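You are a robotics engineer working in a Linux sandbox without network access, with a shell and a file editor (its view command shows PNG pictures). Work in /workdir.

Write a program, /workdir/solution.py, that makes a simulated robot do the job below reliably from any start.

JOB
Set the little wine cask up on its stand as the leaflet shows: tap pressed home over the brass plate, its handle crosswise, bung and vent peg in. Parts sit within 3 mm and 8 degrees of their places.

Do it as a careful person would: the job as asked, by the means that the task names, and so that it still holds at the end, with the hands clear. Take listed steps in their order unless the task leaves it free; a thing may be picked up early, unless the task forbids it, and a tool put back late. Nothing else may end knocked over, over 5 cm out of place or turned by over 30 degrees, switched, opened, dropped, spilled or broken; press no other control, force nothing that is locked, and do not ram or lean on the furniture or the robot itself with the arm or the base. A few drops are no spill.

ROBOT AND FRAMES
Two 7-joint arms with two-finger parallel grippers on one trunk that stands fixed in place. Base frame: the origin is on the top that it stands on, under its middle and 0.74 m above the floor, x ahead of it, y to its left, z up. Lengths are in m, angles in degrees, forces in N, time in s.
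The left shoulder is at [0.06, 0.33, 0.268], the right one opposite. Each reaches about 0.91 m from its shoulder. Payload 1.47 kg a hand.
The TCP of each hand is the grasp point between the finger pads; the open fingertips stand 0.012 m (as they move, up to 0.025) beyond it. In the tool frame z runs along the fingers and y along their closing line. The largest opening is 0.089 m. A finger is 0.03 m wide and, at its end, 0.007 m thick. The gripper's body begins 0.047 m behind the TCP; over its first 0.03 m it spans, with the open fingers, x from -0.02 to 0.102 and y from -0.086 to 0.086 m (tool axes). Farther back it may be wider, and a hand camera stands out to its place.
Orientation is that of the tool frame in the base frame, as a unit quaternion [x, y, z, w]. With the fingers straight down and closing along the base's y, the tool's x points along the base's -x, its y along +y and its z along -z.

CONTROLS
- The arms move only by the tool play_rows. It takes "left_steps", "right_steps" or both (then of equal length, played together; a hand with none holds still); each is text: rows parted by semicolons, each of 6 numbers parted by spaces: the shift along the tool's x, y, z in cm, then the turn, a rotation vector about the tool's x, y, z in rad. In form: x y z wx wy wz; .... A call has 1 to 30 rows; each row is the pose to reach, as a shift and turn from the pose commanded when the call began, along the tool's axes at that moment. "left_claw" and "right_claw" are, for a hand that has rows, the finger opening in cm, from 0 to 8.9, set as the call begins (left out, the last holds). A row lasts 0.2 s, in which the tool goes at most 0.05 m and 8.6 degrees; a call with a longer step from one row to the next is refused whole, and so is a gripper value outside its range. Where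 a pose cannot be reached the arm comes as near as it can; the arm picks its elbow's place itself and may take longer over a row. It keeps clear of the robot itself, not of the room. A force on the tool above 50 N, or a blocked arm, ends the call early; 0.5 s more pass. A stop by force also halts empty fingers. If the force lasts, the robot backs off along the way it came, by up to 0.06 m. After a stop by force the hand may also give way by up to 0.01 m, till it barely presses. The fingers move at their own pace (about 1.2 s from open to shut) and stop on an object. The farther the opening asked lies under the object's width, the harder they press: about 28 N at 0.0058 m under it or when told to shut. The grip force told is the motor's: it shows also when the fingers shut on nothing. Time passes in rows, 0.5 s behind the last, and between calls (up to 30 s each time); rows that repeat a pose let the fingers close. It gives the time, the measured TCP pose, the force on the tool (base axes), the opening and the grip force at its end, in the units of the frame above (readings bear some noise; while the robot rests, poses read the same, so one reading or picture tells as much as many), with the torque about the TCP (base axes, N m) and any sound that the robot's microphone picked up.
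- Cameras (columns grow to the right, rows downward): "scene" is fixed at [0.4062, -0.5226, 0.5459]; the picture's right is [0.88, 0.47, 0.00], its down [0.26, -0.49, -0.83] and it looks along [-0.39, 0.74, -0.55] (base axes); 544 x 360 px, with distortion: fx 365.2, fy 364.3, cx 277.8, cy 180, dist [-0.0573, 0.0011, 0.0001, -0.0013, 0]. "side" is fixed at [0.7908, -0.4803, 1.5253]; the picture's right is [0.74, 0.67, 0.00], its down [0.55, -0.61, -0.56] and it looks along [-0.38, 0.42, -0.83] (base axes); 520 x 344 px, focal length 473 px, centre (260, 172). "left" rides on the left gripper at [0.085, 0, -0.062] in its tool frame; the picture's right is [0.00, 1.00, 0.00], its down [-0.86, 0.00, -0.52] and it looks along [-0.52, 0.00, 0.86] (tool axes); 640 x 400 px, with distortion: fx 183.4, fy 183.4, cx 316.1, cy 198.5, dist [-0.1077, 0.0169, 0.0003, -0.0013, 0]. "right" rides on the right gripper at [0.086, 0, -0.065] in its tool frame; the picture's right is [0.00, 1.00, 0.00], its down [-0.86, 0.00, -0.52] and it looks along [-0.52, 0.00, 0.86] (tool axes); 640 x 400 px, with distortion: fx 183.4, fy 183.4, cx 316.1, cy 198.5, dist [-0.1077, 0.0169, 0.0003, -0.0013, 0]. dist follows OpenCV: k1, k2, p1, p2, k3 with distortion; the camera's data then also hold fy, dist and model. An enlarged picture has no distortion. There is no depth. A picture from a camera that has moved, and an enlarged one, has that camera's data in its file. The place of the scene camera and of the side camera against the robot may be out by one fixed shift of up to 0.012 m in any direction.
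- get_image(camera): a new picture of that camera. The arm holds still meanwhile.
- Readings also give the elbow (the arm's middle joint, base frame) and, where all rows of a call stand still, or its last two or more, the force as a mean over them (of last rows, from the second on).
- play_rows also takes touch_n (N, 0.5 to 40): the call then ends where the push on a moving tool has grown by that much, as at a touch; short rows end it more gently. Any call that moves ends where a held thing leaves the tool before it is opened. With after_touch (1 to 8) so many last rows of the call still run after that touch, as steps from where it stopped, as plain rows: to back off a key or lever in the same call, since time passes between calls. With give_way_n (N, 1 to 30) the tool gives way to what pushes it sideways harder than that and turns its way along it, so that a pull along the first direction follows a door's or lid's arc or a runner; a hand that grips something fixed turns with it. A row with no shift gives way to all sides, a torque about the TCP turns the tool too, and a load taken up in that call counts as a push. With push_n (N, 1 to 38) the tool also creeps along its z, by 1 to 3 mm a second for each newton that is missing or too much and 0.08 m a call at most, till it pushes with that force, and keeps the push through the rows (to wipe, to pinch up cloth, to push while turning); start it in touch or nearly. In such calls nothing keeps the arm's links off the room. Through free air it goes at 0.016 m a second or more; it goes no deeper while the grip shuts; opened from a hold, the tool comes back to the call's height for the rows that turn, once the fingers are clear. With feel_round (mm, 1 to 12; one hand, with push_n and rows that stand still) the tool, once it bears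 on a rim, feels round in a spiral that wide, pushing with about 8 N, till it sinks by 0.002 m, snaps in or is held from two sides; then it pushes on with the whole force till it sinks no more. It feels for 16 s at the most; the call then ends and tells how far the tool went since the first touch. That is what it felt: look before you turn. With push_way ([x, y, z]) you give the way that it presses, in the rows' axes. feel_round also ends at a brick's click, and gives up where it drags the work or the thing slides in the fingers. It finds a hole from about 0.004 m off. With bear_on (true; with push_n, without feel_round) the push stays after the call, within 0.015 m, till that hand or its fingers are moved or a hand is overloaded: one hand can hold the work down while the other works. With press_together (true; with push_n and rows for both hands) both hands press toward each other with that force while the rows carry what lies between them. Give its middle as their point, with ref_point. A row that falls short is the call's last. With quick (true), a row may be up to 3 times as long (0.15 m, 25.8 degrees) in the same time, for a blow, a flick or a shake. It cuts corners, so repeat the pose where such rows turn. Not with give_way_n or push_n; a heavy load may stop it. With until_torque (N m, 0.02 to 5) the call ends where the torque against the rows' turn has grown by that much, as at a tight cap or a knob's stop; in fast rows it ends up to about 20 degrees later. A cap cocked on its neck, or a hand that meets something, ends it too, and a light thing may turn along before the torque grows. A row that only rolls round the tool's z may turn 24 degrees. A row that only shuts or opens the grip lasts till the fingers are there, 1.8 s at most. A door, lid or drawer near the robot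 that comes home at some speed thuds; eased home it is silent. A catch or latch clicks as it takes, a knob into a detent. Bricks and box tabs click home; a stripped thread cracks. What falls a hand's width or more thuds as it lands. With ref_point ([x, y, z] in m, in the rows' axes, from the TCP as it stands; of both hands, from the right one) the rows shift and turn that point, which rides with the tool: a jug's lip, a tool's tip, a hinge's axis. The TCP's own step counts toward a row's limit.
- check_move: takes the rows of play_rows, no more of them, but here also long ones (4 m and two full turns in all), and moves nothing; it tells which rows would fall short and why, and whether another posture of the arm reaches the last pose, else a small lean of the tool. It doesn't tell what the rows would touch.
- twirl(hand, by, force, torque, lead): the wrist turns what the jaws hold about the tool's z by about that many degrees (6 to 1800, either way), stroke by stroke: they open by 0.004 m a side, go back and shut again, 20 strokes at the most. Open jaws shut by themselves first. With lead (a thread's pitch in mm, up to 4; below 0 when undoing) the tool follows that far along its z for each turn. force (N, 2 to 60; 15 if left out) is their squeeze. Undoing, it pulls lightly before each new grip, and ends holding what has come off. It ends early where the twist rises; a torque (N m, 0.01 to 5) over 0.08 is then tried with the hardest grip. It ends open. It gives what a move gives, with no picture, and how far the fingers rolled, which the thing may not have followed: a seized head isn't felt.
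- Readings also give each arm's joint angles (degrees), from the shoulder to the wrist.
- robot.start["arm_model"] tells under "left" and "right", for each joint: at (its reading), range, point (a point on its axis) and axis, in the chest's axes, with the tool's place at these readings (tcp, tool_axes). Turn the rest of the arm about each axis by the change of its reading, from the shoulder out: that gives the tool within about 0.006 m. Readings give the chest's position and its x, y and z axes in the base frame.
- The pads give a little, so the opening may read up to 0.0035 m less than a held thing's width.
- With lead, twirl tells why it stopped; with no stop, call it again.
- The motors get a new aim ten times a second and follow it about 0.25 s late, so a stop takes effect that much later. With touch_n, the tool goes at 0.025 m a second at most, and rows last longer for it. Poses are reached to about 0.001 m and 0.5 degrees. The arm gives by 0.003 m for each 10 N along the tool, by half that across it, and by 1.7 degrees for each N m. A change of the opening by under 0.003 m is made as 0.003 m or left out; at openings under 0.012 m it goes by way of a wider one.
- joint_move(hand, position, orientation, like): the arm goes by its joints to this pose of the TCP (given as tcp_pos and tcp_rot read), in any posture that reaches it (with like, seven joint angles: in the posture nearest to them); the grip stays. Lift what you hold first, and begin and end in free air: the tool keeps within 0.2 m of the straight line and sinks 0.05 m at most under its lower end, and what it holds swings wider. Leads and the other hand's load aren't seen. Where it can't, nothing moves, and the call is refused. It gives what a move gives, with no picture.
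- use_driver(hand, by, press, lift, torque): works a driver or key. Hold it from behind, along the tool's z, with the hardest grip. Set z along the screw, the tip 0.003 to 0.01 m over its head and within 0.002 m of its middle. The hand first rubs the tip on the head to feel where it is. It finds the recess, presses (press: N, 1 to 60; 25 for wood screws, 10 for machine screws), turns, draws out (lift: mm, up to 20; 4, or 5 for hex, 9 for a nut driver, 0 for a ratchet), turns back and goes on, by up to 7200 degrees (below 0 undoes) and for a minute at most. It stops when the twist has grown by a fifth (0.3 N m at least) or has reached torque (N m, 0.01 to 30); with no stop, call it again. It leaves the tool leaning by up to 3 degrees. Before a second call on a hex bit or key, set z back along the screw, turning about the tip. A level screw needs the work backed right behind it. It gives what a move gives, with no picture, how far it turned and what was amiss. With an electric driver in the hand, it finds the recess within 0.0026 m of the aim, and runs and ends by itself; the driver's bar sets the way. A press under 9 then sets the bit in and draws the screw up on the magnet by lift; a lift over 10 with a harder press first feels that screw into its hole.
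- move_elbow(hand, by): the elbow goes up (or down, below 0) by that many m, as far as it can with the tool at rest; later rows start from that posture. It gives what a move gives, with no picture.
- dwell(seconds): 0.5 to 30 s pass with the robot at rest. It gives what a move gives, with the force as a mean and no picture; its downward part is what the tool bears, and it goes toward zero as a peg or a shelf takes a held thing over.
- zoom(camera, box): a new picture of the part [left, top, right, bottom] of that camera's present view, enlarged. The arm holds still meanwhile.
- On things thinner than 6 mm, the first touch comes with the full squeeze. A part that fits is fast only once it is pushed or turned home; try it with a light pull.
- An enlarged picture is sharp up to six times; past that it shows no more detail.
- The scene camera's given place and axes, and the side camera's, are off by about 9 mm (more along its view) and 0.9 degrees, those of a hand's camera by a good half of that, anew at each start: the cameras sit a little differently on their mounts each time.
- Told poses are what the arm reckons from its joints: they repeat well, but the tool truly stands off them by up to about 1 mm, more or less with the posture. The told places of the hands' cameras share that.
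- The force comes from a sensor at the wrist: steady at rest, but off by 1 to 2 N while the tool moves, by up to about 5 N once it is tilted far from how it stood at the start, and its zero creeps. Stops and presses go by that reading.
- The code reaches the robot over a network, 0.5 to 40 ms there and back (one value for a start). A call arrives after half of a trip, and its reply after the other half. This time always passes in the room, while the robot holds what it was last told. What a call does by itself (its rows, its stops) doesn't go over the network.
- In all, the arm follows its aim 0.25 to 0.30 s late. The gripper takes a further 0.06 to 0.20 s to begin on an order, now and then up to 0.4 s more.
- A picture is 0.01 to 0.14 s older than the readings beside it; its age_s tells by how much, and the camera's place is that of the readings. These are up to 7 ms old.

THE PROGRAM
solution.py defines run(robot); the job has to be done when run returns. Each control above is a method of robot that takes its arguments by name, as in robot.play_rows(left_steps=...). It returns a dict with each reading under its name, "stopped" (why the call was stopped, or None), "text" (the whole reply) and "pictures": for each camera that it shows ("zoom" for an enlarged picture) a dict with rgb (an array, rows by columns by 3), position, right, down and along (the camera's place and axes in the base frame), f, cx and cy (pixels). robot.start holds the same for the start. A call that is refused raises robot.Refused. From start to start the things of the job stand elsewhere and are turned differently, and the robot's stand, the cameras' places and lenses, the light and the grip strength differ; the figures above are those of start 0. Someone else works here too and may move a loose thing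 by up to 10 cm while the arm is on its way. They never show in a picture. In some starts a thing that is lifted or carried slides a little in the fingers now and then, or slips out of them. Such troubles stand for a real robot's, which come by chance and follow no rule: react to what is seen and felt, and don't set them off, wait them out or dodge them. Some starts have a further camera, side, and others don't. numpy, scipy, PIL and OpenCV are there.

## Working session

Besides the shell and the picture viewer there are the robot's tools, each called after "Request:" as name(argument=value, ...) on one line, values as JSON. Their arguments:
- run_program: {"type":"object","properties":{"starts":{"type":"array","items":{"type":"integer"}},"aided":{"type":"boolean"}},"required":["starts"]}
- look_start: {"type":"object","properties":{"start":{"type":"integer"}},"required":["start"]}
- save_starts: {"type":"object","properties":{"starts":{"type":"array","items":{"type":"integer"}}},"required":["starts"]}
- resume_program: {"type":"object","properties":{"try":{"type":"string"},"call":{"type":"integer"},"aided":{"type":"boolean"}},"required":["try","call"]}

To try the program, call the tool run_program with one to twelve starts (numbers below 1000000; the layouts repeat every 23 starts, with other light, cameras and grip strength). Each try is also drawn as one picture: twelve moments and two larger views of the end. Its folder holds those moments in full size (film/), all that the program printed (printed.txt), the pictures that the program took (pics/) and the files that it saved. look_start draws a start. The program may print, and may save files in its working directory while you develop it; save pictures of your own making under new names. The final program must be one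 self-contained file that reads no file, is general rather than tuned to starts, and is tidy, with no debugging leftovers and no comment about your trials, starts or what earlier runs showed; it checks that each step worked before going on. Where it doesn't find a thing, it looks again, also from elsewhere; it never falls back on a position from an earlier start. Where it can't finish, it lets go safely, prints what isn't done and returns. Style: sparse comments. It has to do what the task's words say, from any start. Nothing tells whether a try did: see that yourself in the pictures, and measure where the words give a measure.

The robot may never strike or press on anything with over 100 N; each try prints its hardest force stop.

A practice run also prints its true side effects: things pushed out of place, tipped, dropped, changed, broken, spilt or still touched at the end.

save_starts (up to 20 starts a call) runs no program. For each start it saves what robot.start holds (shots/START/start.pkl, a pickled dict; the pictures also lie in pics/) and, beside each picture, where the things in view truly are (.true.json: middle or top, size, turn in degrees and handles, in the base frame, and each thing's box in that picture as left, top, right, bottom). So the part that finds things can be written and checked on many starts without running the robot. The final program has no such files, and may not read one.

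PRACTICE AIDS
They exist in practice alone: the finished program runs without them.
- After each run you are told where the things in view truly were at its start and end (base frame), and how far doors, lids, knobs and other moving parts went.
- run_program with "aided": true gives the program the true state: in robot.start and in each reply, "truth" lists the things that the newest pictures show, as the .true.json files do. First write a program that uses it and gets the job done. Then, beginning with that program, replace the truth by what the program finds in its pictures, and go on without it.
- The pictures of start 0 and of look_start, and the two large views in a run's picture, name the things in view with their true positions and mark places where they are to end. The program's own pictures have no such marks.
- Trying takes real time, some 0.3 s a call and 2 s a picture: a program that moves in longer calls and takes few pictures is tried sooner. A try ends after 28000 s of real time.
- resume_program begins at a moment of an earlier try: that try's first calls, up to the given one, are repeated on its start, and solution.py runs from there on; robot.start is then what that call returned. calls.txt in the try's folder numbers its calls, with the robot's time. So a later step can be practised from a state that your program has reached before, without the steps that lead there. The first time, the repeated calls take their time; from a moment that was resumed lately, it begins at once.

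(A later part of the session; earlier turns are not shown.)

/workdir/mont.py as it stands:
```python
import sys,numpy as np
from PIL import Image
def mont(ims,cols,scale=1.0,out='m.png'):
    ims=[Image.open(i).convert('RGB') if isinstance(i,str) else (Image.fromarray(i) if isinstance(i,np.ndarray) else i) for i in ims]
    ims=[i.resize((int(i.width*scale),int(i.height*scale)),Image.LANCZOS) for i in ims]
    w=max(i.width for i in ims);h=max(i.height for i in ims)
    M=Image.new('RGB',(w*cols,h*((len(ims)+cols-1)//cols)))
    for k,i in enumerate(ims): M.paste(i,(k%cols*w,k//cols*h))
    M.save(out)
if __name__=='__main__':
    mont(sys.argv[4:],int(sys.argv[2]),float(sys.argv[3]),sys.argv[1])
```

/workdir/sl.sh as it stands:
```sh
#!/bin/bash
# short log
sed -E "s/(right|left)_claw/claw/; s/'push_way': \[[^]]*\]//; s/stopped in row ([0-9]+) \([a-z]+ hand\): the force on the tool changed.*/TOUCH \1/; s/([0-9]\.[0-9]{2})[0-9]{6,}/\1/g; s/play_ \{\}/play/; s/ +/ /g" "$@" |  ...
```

View /workdir/m.png

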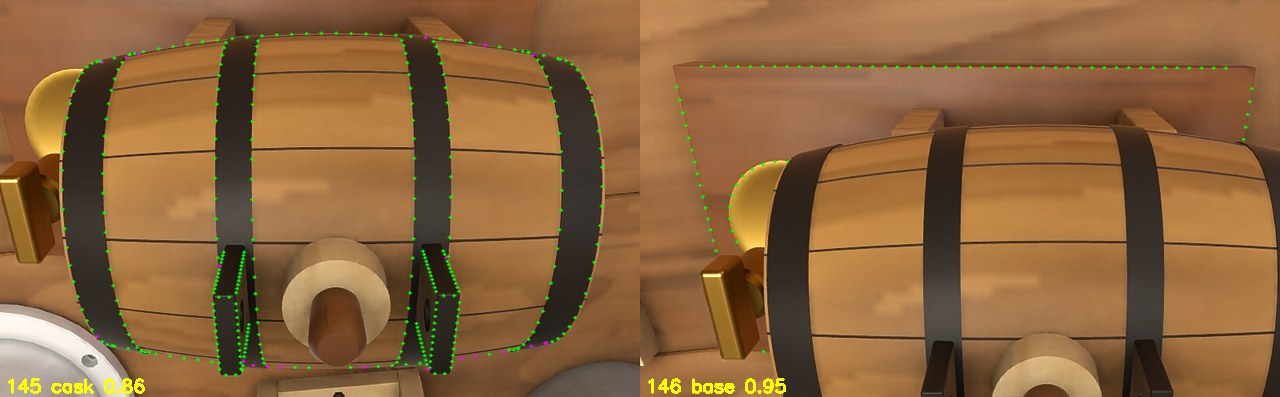

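```bash
cd /workdir; sed -n '/#72 /,/#170 /p' runs/022_start5/log.txt | ./sl.sh | cut -c1-150 | grep -v -E "m 0\.[0-3]" | head -120
```

```text
 #72 t=105.1 r play (213.7 71.0 117.1 | yaw -11.92 tilt 167.90) F [-0.2 0.1 -0.4] M [-0.04 -0.06 0. ] op 32.3/0N 
 fit049 base views [73] (228.4 136.4 0.1 | yaw 78.17 tilt 0.20) m 0.85 moved [0.34 -0.09 -0.06 | 0.04 0.03 -0.04]
 fit050 saddle views [74] (215.1 72.5 5.2 | yaw -11.94 tilt 0.26) m 0.90 moved [-0.07 -0.67 0.63 | 0.09 0.25 0.14]
== after set_on_base saddle #74 saddle [0.07 -0.27 -0.11 | 0.15 0.12 -0.10]
>> set_on_base rail #74
>> take rail #74
 #75 t=106.7 r play_ {'claw': 2.6} (213.8 71.6 116.7 | yaw -11.90 tilt 167.89) F [-0.1 0.4 -0.3] M [-0.07 -0.05 -0.01] op 26.2/0N 
>> locate rail #75
 #76 t=111.2 r joint {} (212.5 21.9 128.6 | yaw 167.10 tilt 171.80) F [0.1 0.5 0. ] M [-0.08 0. -0.02] op 26.2/0N [ 33. -10. 37. 144. -3. 43. -95.]
 #78 t=115.3 r joint {} (182.5 22.6 230.1 | yaw -0.11 tilt 179.77) F [0. 0.1 0.1] M [-0.03 -0.02 -0.01] op 26.2/0N [ 44. -21. 25. 135. 9. 64. 63.]
 fit053 rail views [79] (223.1 -112.4 0.0 | yaw 89.69 tilt 0.01) m 0.55 moved [0.36 -0.40 0.00 | 0.00 -0.00 1.15]
 fit054 rail views [79] (210.6 -117.8 -0.0 | yaw 89.85 tilt 0.01) m 0.56 moved [0.06 -2.87 -0.02 | 0.01 -0.00 1.30]
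 fit055 rail views [79] (223.2 -100.6 0.0 | yaw 89.70 tilt 0.00) m 0.46 moved [-0.31 -0.51 0.02 | 0.00 -0.00 1.16]
 fit057 rail views [79] (261.0 -88.0 -0.0 | yaw 89.10 tilt 0.01) m 0.54 moved [-0.16 -0.77 -0.00 | 0.01 0.00 0.56]
 #80 t=118.5 r joint {} (210.7 -118.3 129.1 | yaw 89.76 tilt 172.05) F [0.2 0.1 0.1] M [-0.02 0.01 -0.01] op 26.2/0N [ 39. -31. 19. 160. 6. 56. -38.]
 fit059 rail views [81] (209.8 -117.8 0.0 | yaw 90.05 tilt 0.01) m 0.43 moved [0.02 0.77 0.07 | -0.00 -0.00 0.21]
 fit060 rail views [81] (222.6 -128.0 -0.8 | yaw 90.09 tilt 0.18) m 0.52 moved [-10.14 -12.10 -0.75 | -0.19 -0.01 0.25]
 #82 t=119.7 r joint {} (261.0 -88.3 128.9 | yaw 89.19 tilt 172.05) F [-0.1 0.1 0.5] M [ 0. -0.05 0. ] op 26.2/0N [ 27. -19. 26. 151. 4. 53. -40.]
 #84 t=121.4 r joint {} (182.3 -17.9 230.2 | yaw 59.84 tilt 179.89) F [-0.3 0.1 -0.3] M [-0.02 -0.08 0. ] op 26.2/0N [ 46. -28. 20. 142. 10. 66. -0.]
 fit064 rail views [85] (210.1 -115.3 0.0 | yaw 89.81 tilt 0.02) m 0.60 moved [-0.00 0.07 0.00 | 0.02 -0.00 1.27]
 fit065 rail views [85] (222.8 -118.5 0.0 | yaw 89.91 tilt 0.01) m 0.70 moved [-0.71 -0.07 0.02 | -0.00 -0.01 1.37]
 fit066 rail views [85] (200.6 77.5 -0.0 | yaw 166.34 tilt 0.00) m 0.45 moved [-0.35 -0.36 -0.00 | 0.00 -0.00 -0.32]
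 fit068 rail views [85] (222.8 -105.5 0.0 | yaw 89.72 tilt 0.00) m 0.50 moved [-0.20 -0.06 0.02 | -0.00 0.00 1.18]
 #86 t=123.2 r joint {} (210.4 -115.8 128.9 | yaw 89.60 tilt 172.05) F [0.1 0.1 0.1] M [-0.03 -0.01 -0.01] op 26.2/0N [ 38. -30. 20. 160. 7. 56. -38.]
 fit070 rail views [87] (222.7 -126.4 -0.7 | yaw 89.97 tilt 0.26) m 0.52 moved [-11.02 -12.57 -0.73 | -0.27 -0.05 0.16]
 #88 t=127.1 r joint {} (222.5 72.4 230.3 | yaw -49.90 tilt 179.77) F [ 0. -0.3 0.2] M [ 0.03 -0.01 0.01] op 26.2/0N [ 28. -8. 38. 124. 6. 63. 113.]
 fit071 rail views [89] (223.6 -108.5 -0.0 | yaw 89.57 tilt 0.02) m 0.43 moved [1.82 -0.84 -0.04 | 0.01 -0.01 1.03]
 fit072 rail views [89] (223.7 -98.3 0.0 | yaw 89.65 tilt 0.01) m 0.45 moved [-0.46 -1.02 0.01 | 0.01 -0.01 1.11]
 fit073 rail views [89] (211.0 -112.0 -0.0 | yaw 89.84 tilt 0.01) m 0.62 moved [0.80 -0.81 -0.00 | 0.01 0.00 1.30]
 fit074 rail views [89] (261.6 -90.2 -0.0 | yaw 89.03 tilt 0.02) m 0.53 moved [0.09 -1.39 -0.01 | 0.02 -0.00 0.49]
 fit075 rail views [89] (129.6 -118.2 0.0 | yaw 89.89 tilt 0.01) m 0.46 moved [-0.40 0.57 0.03 | -0.00 -0.01 1.35]
 fit076 rail views [89] (211.0 -100.0 0.0 | yaw 89.88 tilt 0.01) m 0.51 moved [0.27 -0.82 0.00 | 0.01 -0.00 1.34]
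 #90 t=131.2 r joint {} (211.5 -112.4 128.6 | yaw 89.76 tilt 172.22) F [ 0.1 0.5 -0.1] M [-0.08 0. 0. ] op 26.2/0N [ 39. -29. 20. 159. 6. 55. -38.]
 fit077 rail views [91] (209.9 -111.3 0.0 | yaw 89.94 tilt 0.00) m 0.43 moved [0.73 1.18 0.04 | -0.00 0.00 0.09]
 fit078 rail views [91] (222.7 -112.3 -0.8 | yaw 90.02 tilt 0.13) m 0.43 moved [-0.24 -11.62 -0.83 | -0.14 -0.01 0.18]
 #92 t=132.3 r joint {} (261.9 -90.1 128.7 | yaw 89.10 tilt 171.89) F [ 0.1 0. -0.2] M [-0.01 0. 0. ] op 26.2/0N [ 27. -19. 26. 151. 4. 53. -40.]
 #94 t=134.9 r joint {} (212.7 -58.2 230.4 | yaw 9.98 tilt 179.89) F [ 0.2 -0.1 -0.1] M [ 0.01 0.02 -0.01] op 26.2/0N [ 41. -33. 17. 145. 10. 67. 42.]
 fit081 rail views [95] (339.1 -116.9 -0.0 | yaw 77.70 tilt 0.01) m 0.43 moved [0.63 1.28 -0.01 | -0.01 -0.00 -0.42]
 fit082 rail views [95] (129.8 -117.6 0.0 | yaw 89.82 tilt 0.01) m 0.65 moved [0.21 0.45 0.02 | -0.01 -0.01 1.28]
 fit084 rail views [95] (205.2 25.1 0.0 | yaw 167.22 tilt 0.01) m 0.62 moved [0.09 -0.38 0.01 | -0.01 -0.00 0.55]
 fit085 rail views [95] (129.8 -99.0 0.0 | yaw 89.46 tilt 0.01) m 0.50 moved [1.27 0.41 0.01 | -0.01 -0.01 0.92]
 #96 t=138.6 r joint {} (205.6 25.2 128.9 | yaw 167.23 tilt 172.13) F [-0.2 0.3 -0.3] M [-0.06 -0.04 -0.01] op 26.2/0N [ 34. -10. 37. 144. -3. 44. -95
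!! locate the rail was not found
!! take the rail was not found
!! set_on_base the rail was not found
== after set_on_base rail #97
>> set_on_base rail #97
>> take rail #97
>> locate rail #97
 #98 t=139.8 r play (212.6 21.9 128.7 | yaw 167.12 tilt 172.24) F [-0.3 0.3 -0.1] M [-0.06 -0.07 -0.01] op 26.2/0N 
 #100 t=143.8 r joint {} (182.3 22.2 229.8 | yaw 0.11 tilt 179.84) F [ 0. 0.3 -0.2] M [-0.05 -0.01 0. ] op 26.2/0N [ 44. -21. 25. 135. 10. 64. 63.]
 fit091 rail views [101] (223.4 -109.3 -0.0 | yaw 90.00 tilt 0.01) m 0.54 moved [1.00 -0.70 -0.02 | 0.01 -0.00 1.46]
 fit092 rail views [101] (223.3 -97.0 -0.0 | yaw 89.62 tilt 0.02) m 0.49 moved [0.81 -0.62 -0.02 | 0.01 -0.01 1.08]
 fit093 rail views [101] (210.8 -115.4 0.0 | yaw 89.80 tilt 0.01) m 0.51 moved [-0.09 -0.64 0.01 | 0.01 -0.00 1.26]
 fit094 rail views [101] (210.7 -100.2 0.0 | yaw 89.91 tilt 0.01) m 0.46 moved [0.09 -0.54 0.00 | 0.01 -0.00 1.37]
 fit095 rail views [101] (223.4 -82.6 -0.0 | yaw 89.69 tilt 0.01) m 0.44 moved [0.21 -0.67 -0.01 | 0.01 -0.00 1.15]
 fit096 rail views [101] (261.1 -90.5 -0.0 | yaw 89.00 tilt 0.01) m 0.54 moved [-0.14 -0.95 -0.01 | 0.01 -0.00 0.46]
 #102 t=146.9 r joint {} (260.7 -90.6 128.8 | yaw 89.21 tilt 172.20) F [ 0.2 0.3 -0.3] M [-0.05 0.02 0. ] op 26.2/0N [ 28. -19. 25. 151. 4. 53. -41.]
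 #104 t=148.1 r joint {} (210.7 -115.1 128.9 | yaw 89.90 tilt 171.97) F [0.2 0.1 0.3] M [-0.01 0.01 0. ] op 26.2/0N [ 38. -30. 20. 160. 6. 55. -38.]
 fit099 rail views [105] (209.6 -116.0 0.1 | yaw 90.04 tilt 0.01) m 0.42 moved [-0.65 1.27 0.07 | -0.01 -0.01 0.24]
 fit100 rail views [105] (209.6 -123.4 0.5 | yaw 90.06 tilt 0.09) m 0.44 moved [-7.97 1.23 0.45 | -0.02 -0.08 0.26]
 #106 t=149.8 r joint {} (182.4 -17.8 229.9 | yaw 60.00 tilt 179.89) F [ 0.6 0. -0.4] M [-0.01 0.07 -0.01] op 26.2/0N [ 46. -28. 20. 142. 10. 66. -1.]
 fit102 rail views [107] (210.0 -117.9 0.0 | yaw 89.51 tilt 0.02) m 0.70 moved [-0.14 0.19 0.00 | 0.02 -0.00 0.97]
 fit103 rail views [107] (222.5 -112.3 -0.0 | yaw 89.60 tilt 0.00) m 0.54 moved [0.53 0.17 -0.01 | -0.00 -0.00 1.06]
 fit104 rail views [107] (200.3 77.2 -0.0 | yaw 166.71 tilt 0.00) m 0.46 moved [-0.09 0.03 -0.00 | 0.00 -0.00 0.04]
 fit106 rail views [107] (222.7 -100.0 -0.0 | yaw 89.35 tilt 0.00) m 0.57 moved [0.25 0.05 -0.00 | -0.00 -0.00 0.81]
 #108 t=151.6 r joint {} (209.9 -118.1 128.9 | yaw 89.76 tilt 171.81) F [ 0.4 0.4 -0.4] M [-0.08 0.05 -0.01] op 26.2/0N [ 39. -30. 20. 160. 6. 56. -38
 fit107 rail views [109] (209.7 -117.7 0.1 | yaw 89.96 tilt 0.02) m 0.45 moved [0.20 0.28 0.08 | -0.00 -0.01 0.45]
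 fit108 rail views [109] (222.7 -126.5 -0.8 | yaw 90.19 tilt 0.33) m 0.54 moved [-8.50 -12.73 -0.78 | -0.35 -0.02 0.68]
 #110 t=155.5 r joint {} (223.1 71.7 229.7 | yaw -49.90 tilt 179.77) F [ 0.2 -0.1 -0.1] M [0.01 0.02 0. ] op 26.2/0N [ 31. -8. 36. 124. 5. 63. 114.]
 fit109 rail views [111] (223.4 -108.2 -0.0 | yaw 89.55 tilt 0.02) m 0.44 moved [2.16 -0.66 -0.04 | 0.01 -0.01 1.01]
 fit110 rail views [111] (223.5 -96.4 -0.0 | yaw 89.66 tilt 0.01) m 0.44 moved [1.46 -0.77 -0.03 | 0.01 -0.01 1.11]
 fit111 rail views [111] (261.4 -97.9 -0.0 | yaw 89.05 tilt 0.01) m 0.51 moved [-0.04 -1.16 -0.01 | 0.01 -0.00 0.51]
 fit112 rail views [111] (210.8 -112.8 -0.0 | yaw 89.89 tilt 0.02) m 0.59 moved [0.08 -3.08 -0.02 | 0.02 -0.00 1.35]
 fit113 rail views [111] (261.5 -85.3 -0.0 | yaw 89.09 tilt 0.01) m 0.45 moved [-0.02 -1.32 -0.01 | 0.01 -0.00 0.54]
 fit114 rail views [111] (129.5 -118.8 0.0 | yaw 89.92 tilt 0.01) m 0.45 moved [-1.05 0.69 0.04 | -0.00 -0.01 1.38]
 #112 t=159.6 r joint {} (210.9 -112.7 129.1 | yaw 89.59 tilt 172.13) F [ 0.5 0.4 -0.1] M [-0.07 0.06 0. ] op 26.2/0N [ 39. -30. 20. 159. 6. 55. -38.]
 fit115 rail views [113] (209.7 -112.6 0.1 | yaw 89.97 tilt 0.01) m 0.41 moved [0.20 1.05 0.07 | -0.00 -0.00 0.08]
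 fit116 rail views [113] (209.7 -115.5 0.5 | yaw 90.02 tilt 0.05) m 0.48 moved [-2.73 1.05 0.48 | -0.01 -0.04 0.13]
 #114 t=160.8 r joint {} (261.4 -97.6 128.7 | yaw 89.03 tilt 171.72) F [-0.1 -0.1 0. ] M [ 0.01 -0.04 0.01] op 26.2/0N [ 27. -20. 25. 152. 4. 53. -41.
 #116 t=163.4 r joint {} (213.0 -57.8 229.9 | yaw 9.76 tilt 179.84) F [ 0.1 -0.2 -0.3] M [ 0.02 0.01 -0.01] op 26.2/0N [ 41. -33. 17. 145. 10. 67. 42.
 fit119 rail views [117] (338.9 -116.9 -0.0 | yaw 77.68 tilt 0.01) m 0.46 moved [0.58 1.40 -0.02 | -0.01 -0.00 -0.44]
 fit120 rail views [117] (129.6 -117.9 0.0 | yaw 89.76 tilt 0.01) m 0.63 moved [-0.14 0.61 0.03 | -0.01 -0.01 1.22]
 fit122 rail views [117] (129.7 -100.3 0.0 | yaw 89.46 tilt 0.01) m 0.43 moved [-0.05 0.51 0.03 | -0.01 -0.00 0.91]
 fit124 rail views [117] (205.0 25.4 0.0 | yaw 167.26 tilt 0.01) m 0.58 moved [0.31 -0.59 0.01 | -0.01 0.00 0.59]
 #118 t=167.1 r joint {} (205.4 24.9 128.8 | yaw 167.46 tilt 172.15) F [ 0.1 0.3 -0.1] M [-0.07 0. -0.01] op 26.2/0N [ 36. -10. 35. 144. -3. 43. -95.]
 fit126 rail views [119] (203.1 34.9 -0.0 | yaw 168.20 tilt 0.47) m 0.60 moved [3.96 -8.91 -0.06 | -0.47 0.01 0.94]
 #120 t=169.1 r joint {} (339.6 -116.5 129.4 | yaw 77.54 tilt 172.10) F [ 0.3 0.4 -0.2] M [-0.07 0.02 -0.01] op 26.2/0N [ 11. -11. 28. 144. 0. 52. -39
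 fit127 rail views [121] (339.5 -116.9 0.0 | yaw 77.50 tilt 0.02) m 0.50 moved [0.15 -0.57 0.05 | 0.04 0.01 -0.18]
 fit128 rail views [121] (336.5 -129.8 0.5 | yaw 77.53 tilt 0.39) m 0.73 moved [-13.02 -0.39 0.50 | 0.40 -0.05 -0.15]
 #122 t=170.2 r joint {} (337.3 -130.0 129.3 | yaw 77.57 tilt 171.98) F [-0.1 0.4 -0.3] M [-0.06 -0.02 0. ] op 26.2/0N [ 11. -13. 27. 146. 1. 52. -41.
 fit129 rail views [123] (335.1 -136.2 0.7 | yaw 77.48 tilt 0.54) m 0.91 moved [-6.56 0.02 0.18 | 0.15 -0.01 -0.04]
 #124 t=171.4 r play (334.9 -135.9 79.5 | yaw 77.75 tilt 172.17) F [ 0.3 0. -0.1] M [0. 0.03 0. ] op 26.2/0N 
 #125 t=174.0 r play_ {'touch_n': 5} (334.9 -136.2 29.7 | yaw 77.75 tilt 172.17) F [ 0. -0.2 -0.1] M [ 0.02 -0.01 0. ] op 26.2/0N 
 #126 t=175.5 r play_ {'claw': 0} (334.9 -136.2 29.6 | yaw 77.75 tilt 172.17) F [ 0.2 0. -0.2] M [-0.01 0.02 0. ] op 12.2/28N 
 #127 t=177.9 r play_ {'touch_n': 15} (335.1 -136.7 54.9 | yaw 77.75 tilt 172.27) F [ 0.3 -0.1 -0.4] M [ 0.01 0.04 -0.01] op 12.2/28N 
 #128 t=179.2 r play (335.0 -136.4 122.3 | yaw 77.76 tilt 172.24) F [ 0.4 0.3 -0.3] M [-0.04 0.04 -0.02] op 12.2/28N 
 #129 t=180.9 r joint {} (223.8 112.7 122.7 | yaw 78.37 tilt 171.92) F [ 0.5 -0.2 -0.5] M [ 0.02 0.05 -0.01] op 12.2/28N [ 43. 15. 28. 117. -10. 58. -
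 #130 t=181.7 r play (223.7 112.4 121.3 | yaw 78.37 tilt 171.92) F [ 0. 0.1 -0.2] M [-0.01 -0.01 0. ] op 12.2/27N 
 fit130 rail views [131] (223.5 112.4 91.5 | yaw 78.24 tilt 0.75) m 0.89 moved [0.03 0.19 -0.91 | -0.15 0.54 -0.12]
 fit131 rail views [131] (223.4 112.2 91.2 | yaw 78.21 tilt 0.85) m 0.91 moved [-0.22 0.21 3.88 | -0.13 0.64 -0.14]
 fit132 rail views [131] (223.4 111.9 91.0 | yaw 78.21 tilt 0.96) m 0.89 moved [-0.50 0.20 8.62 | -0.11 0.74 -0.14]
 fit133 rail views [131] (223.7 112.6 88.0 | yaw 78.42 tilt 1.59) m 0.61 moved [0.15 0.01 10.61 | -0.05 -1.80 0.07]
 fit134 base views [132] (228.6 136.5 0.1 | yaw 78.25 tilt 0.23) m 0.81 moved [0.15 -0.19 -0.08 | 0.03 0.01 0.08]
>> lower rail #132
 #133 t=183.9 r play_ {'touch_n': 5} (223.9 111.6 89.4 | yaw 78.47 tilt 172.39) F [ 0.3 0.3 -0.2] M [-0.05 0.03 -0.01] op 12.2/28N 
 #134 t=186.9 r play_ {'touch_n': 3} (224.1 111.7 76.7 | yaw 78.46 tilt 172.32) F [0. 0. 0.9] M [-0.02 0. -0.02] op 12.2/28N TOUCH 12
 fit135 rail views [135] (223.9 111.7 47.2 | yaw 78.31 tilt 0.68) m 0.95 moved [-0.26 -0.08 0.32 | -0.06 0.34 -0.01]
 #136 t=193.4 r play_ {'push_n': 10, 'feel_round': 2, } (224.2 110.1 59.5 | yaw 78.08 tilt 175.16) F [-0.4 -0.6 0.9] M [0.05 0.01 0.02] op 12.2/28N st
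 fit136 rail views [137] (224.2 111.7 30.0 | yaw 77.97 tilt 3.62) m 0.96 moved [0.11 -0.13 -0.00 | -0.01 -1.39 0.11]
 #138 t=194.6 r play (224.3 110.5 59.2 | yaw 78.07 tilt 174.88) F [-0.4 -1. 3.7] M [-0.18 0.04 0.01] op 12.2/28N 
 #139 t=195.8 r play (224.3 110.6 59.1 | yaw 78.07 tilt 174.88) F [-0.8 -0.3 6. ] M [-0.28 0.07 0. ] op 12.2/28N 
 #140 t=196.9 r play (224.3 110.6 58.0 | yaw 78.07 tilt 174.82) F [ 0.3 -0.9 7.4] M [-0.33 0.05 0.01] op 12.2/28N 
 #141 t=198.1 r play (224.2 110.8 56.6 | yaw 78.07 tilt 174.88) F [0.3 0. 8.1] M [-0.33 0.06 0.01] op 12.2/28N 
 #142 t=199.2 r play (224.2 109.7 56.7 | yaw 78.07 tilt 175.13) F [0.9 1. 3.5] M [-0.1 0.04 0.01] op 12.2/28N 
 #143 t=200.4 r play (224.1 109.6 56.7 | yaw 78.07 tilt 175.13) F [0.9 1.1 3.6] M [-0.12 0.04 0. ] op 12.2/28N 
 #144 t=201.6 r play (224.2 109.3 56.7 | yaw 78.07 tilt 175.04) F [0. 2.1 2.8] M [-0.01 0.01 -0.01] op 12.2/28N 
 #145 t=202.9 r play_ {'claw': 2.6} (223.8 108.9 55.4 | yaw 78.07 tilt 175.04) F [ 0.1 -0.3 0.1] M [ 0.04 0. -0.01] op 26.2/0N 
 #146 t=204.4 r play (223.4 109.4 155.5 | yaw 78.07 tilt 175.20) F [ 0.3 0.2 -0.2] M [-0.02 0.02 0. ] op 26.2/0N 
 fit137 base views [147] (229.1 136.4 0.2 | yaw 78.23 tilt 0.25) m 0.69 moved [-0.04 -0.49 0.11 | 0.01 0.02 -0.02]
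```

```bash
cd /workdir; grep -E "fit0(1|2)[0-9] (rail|rack)" runs/022_start5/log.txt | cut -c1-120; cd runs/022_start5; python3 ../../mont.py ../../m.png 2 1.0 fit021_0.jpg fit081_0.jpg fit126_0.jpg fit129_0.jpg
```

```text
  fit015 rack views [27] (174.4 -120.0 0.1 | yaw 89.89 tilt 0.03) m 0.70 moved [-0.04 0.55 0.05 | 0.01 0.02 2.17]
  fit016 rack views [27] (201.2 -120.3 0.0 | yaw 89.51 tilt 0.02) m 0.54 moved [-0.24 -1.16 0.05 | 0.01 0.02 1.79]
  fit017 rack views [27] (174.4 -106.9 0.1 | yaw 89.55 tilt 0.01) m 0.56 moved [-1.89 0.51 0.07 | 0.00 0.01 1.83]
  fit018 rack views [27] (287.0 -137.9 0.0 | yaw 77.66 tilt 0.00) m 0.31 moved [-0.50 0.43 0.01 | -0.00 -0.00 -1.29]
  fit019 rack views [27] (189.3 -120.3 0.0 | yaw 89.27 tilt 0.02) m 0.52 moved [-0.21 -1.83 0.03 | 0.01 0.02 1.55]
  fit020 rack views [27] (284.5 -149.5 -0.0 | yaw 77.70 tilt 0.01) m 0.31 moved [0.37 0.62 -0.02 | 0.00 -0.01 -1.25]
  fit021 rail views [27] (223.4 -126.8 0.0 | yaw 89.84 tilt 0.01) m 0.75 moved [-1.74 -0.93 0.00 | 0.01 -0.01 1.30]
  fit022 rail views [27] (223.4 -112.0 -0.0 | yaw 90.05 tilt 0.00) m 0.51 moved [0.54 -0.85 -0.02 | 0.00 -0.00 1.51]
  fit023 rail views [27] (223.3 -137.5 -0.0 | yaw 90.23 tilt 0.02) m 0.65 moved [-0.00 -0.80 -0.01 | 0.02 -0.00 1.69]
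  fit024 rail views [27] (223.4 -101.0 0.0 | yaw 90.04 tilt 0.00) m 0.53 moved [-0.98 -0.93 0.01 | 0.00 0.00 1.49]
  fit025 rail views [27] (223.3 -149.6 -0.0 | yaw 90.28 tilt 0.03) m 0.52 moved [0.43 -0.80 -0.02 | 0.03 0.00 1.74]
  fit026 rail views [27] (223.4 -87.5 -0.0 | yaw 89.74 tilt 0.01) m 0.45 moved [0.03 -0.89 -0.01 | 0.01 -0.00 1.20]
  fit027 rail views [29] (223.4 -120.3 -0.0 | yaw 89.78 tilt 0.03) m 0.68 moved [-0.23 -0.89 -0.00 | 0.03 -0.00 1.24]
  fit028 rail views [29] (223.6 -108.4 0.0 | yaw 90.05 tilt 0.01) m 0.64 moved [-0.85 -1.08 0.02 | 0.01 -0.00 1.50]
  fit029 rail views [29] (223.5 -135.0 -0.0 | yaw 89.81 tilt 0.02) m 0.68 moved [0.06 -0.95 -0.00 | 0.02 -0.00 1.27]
```

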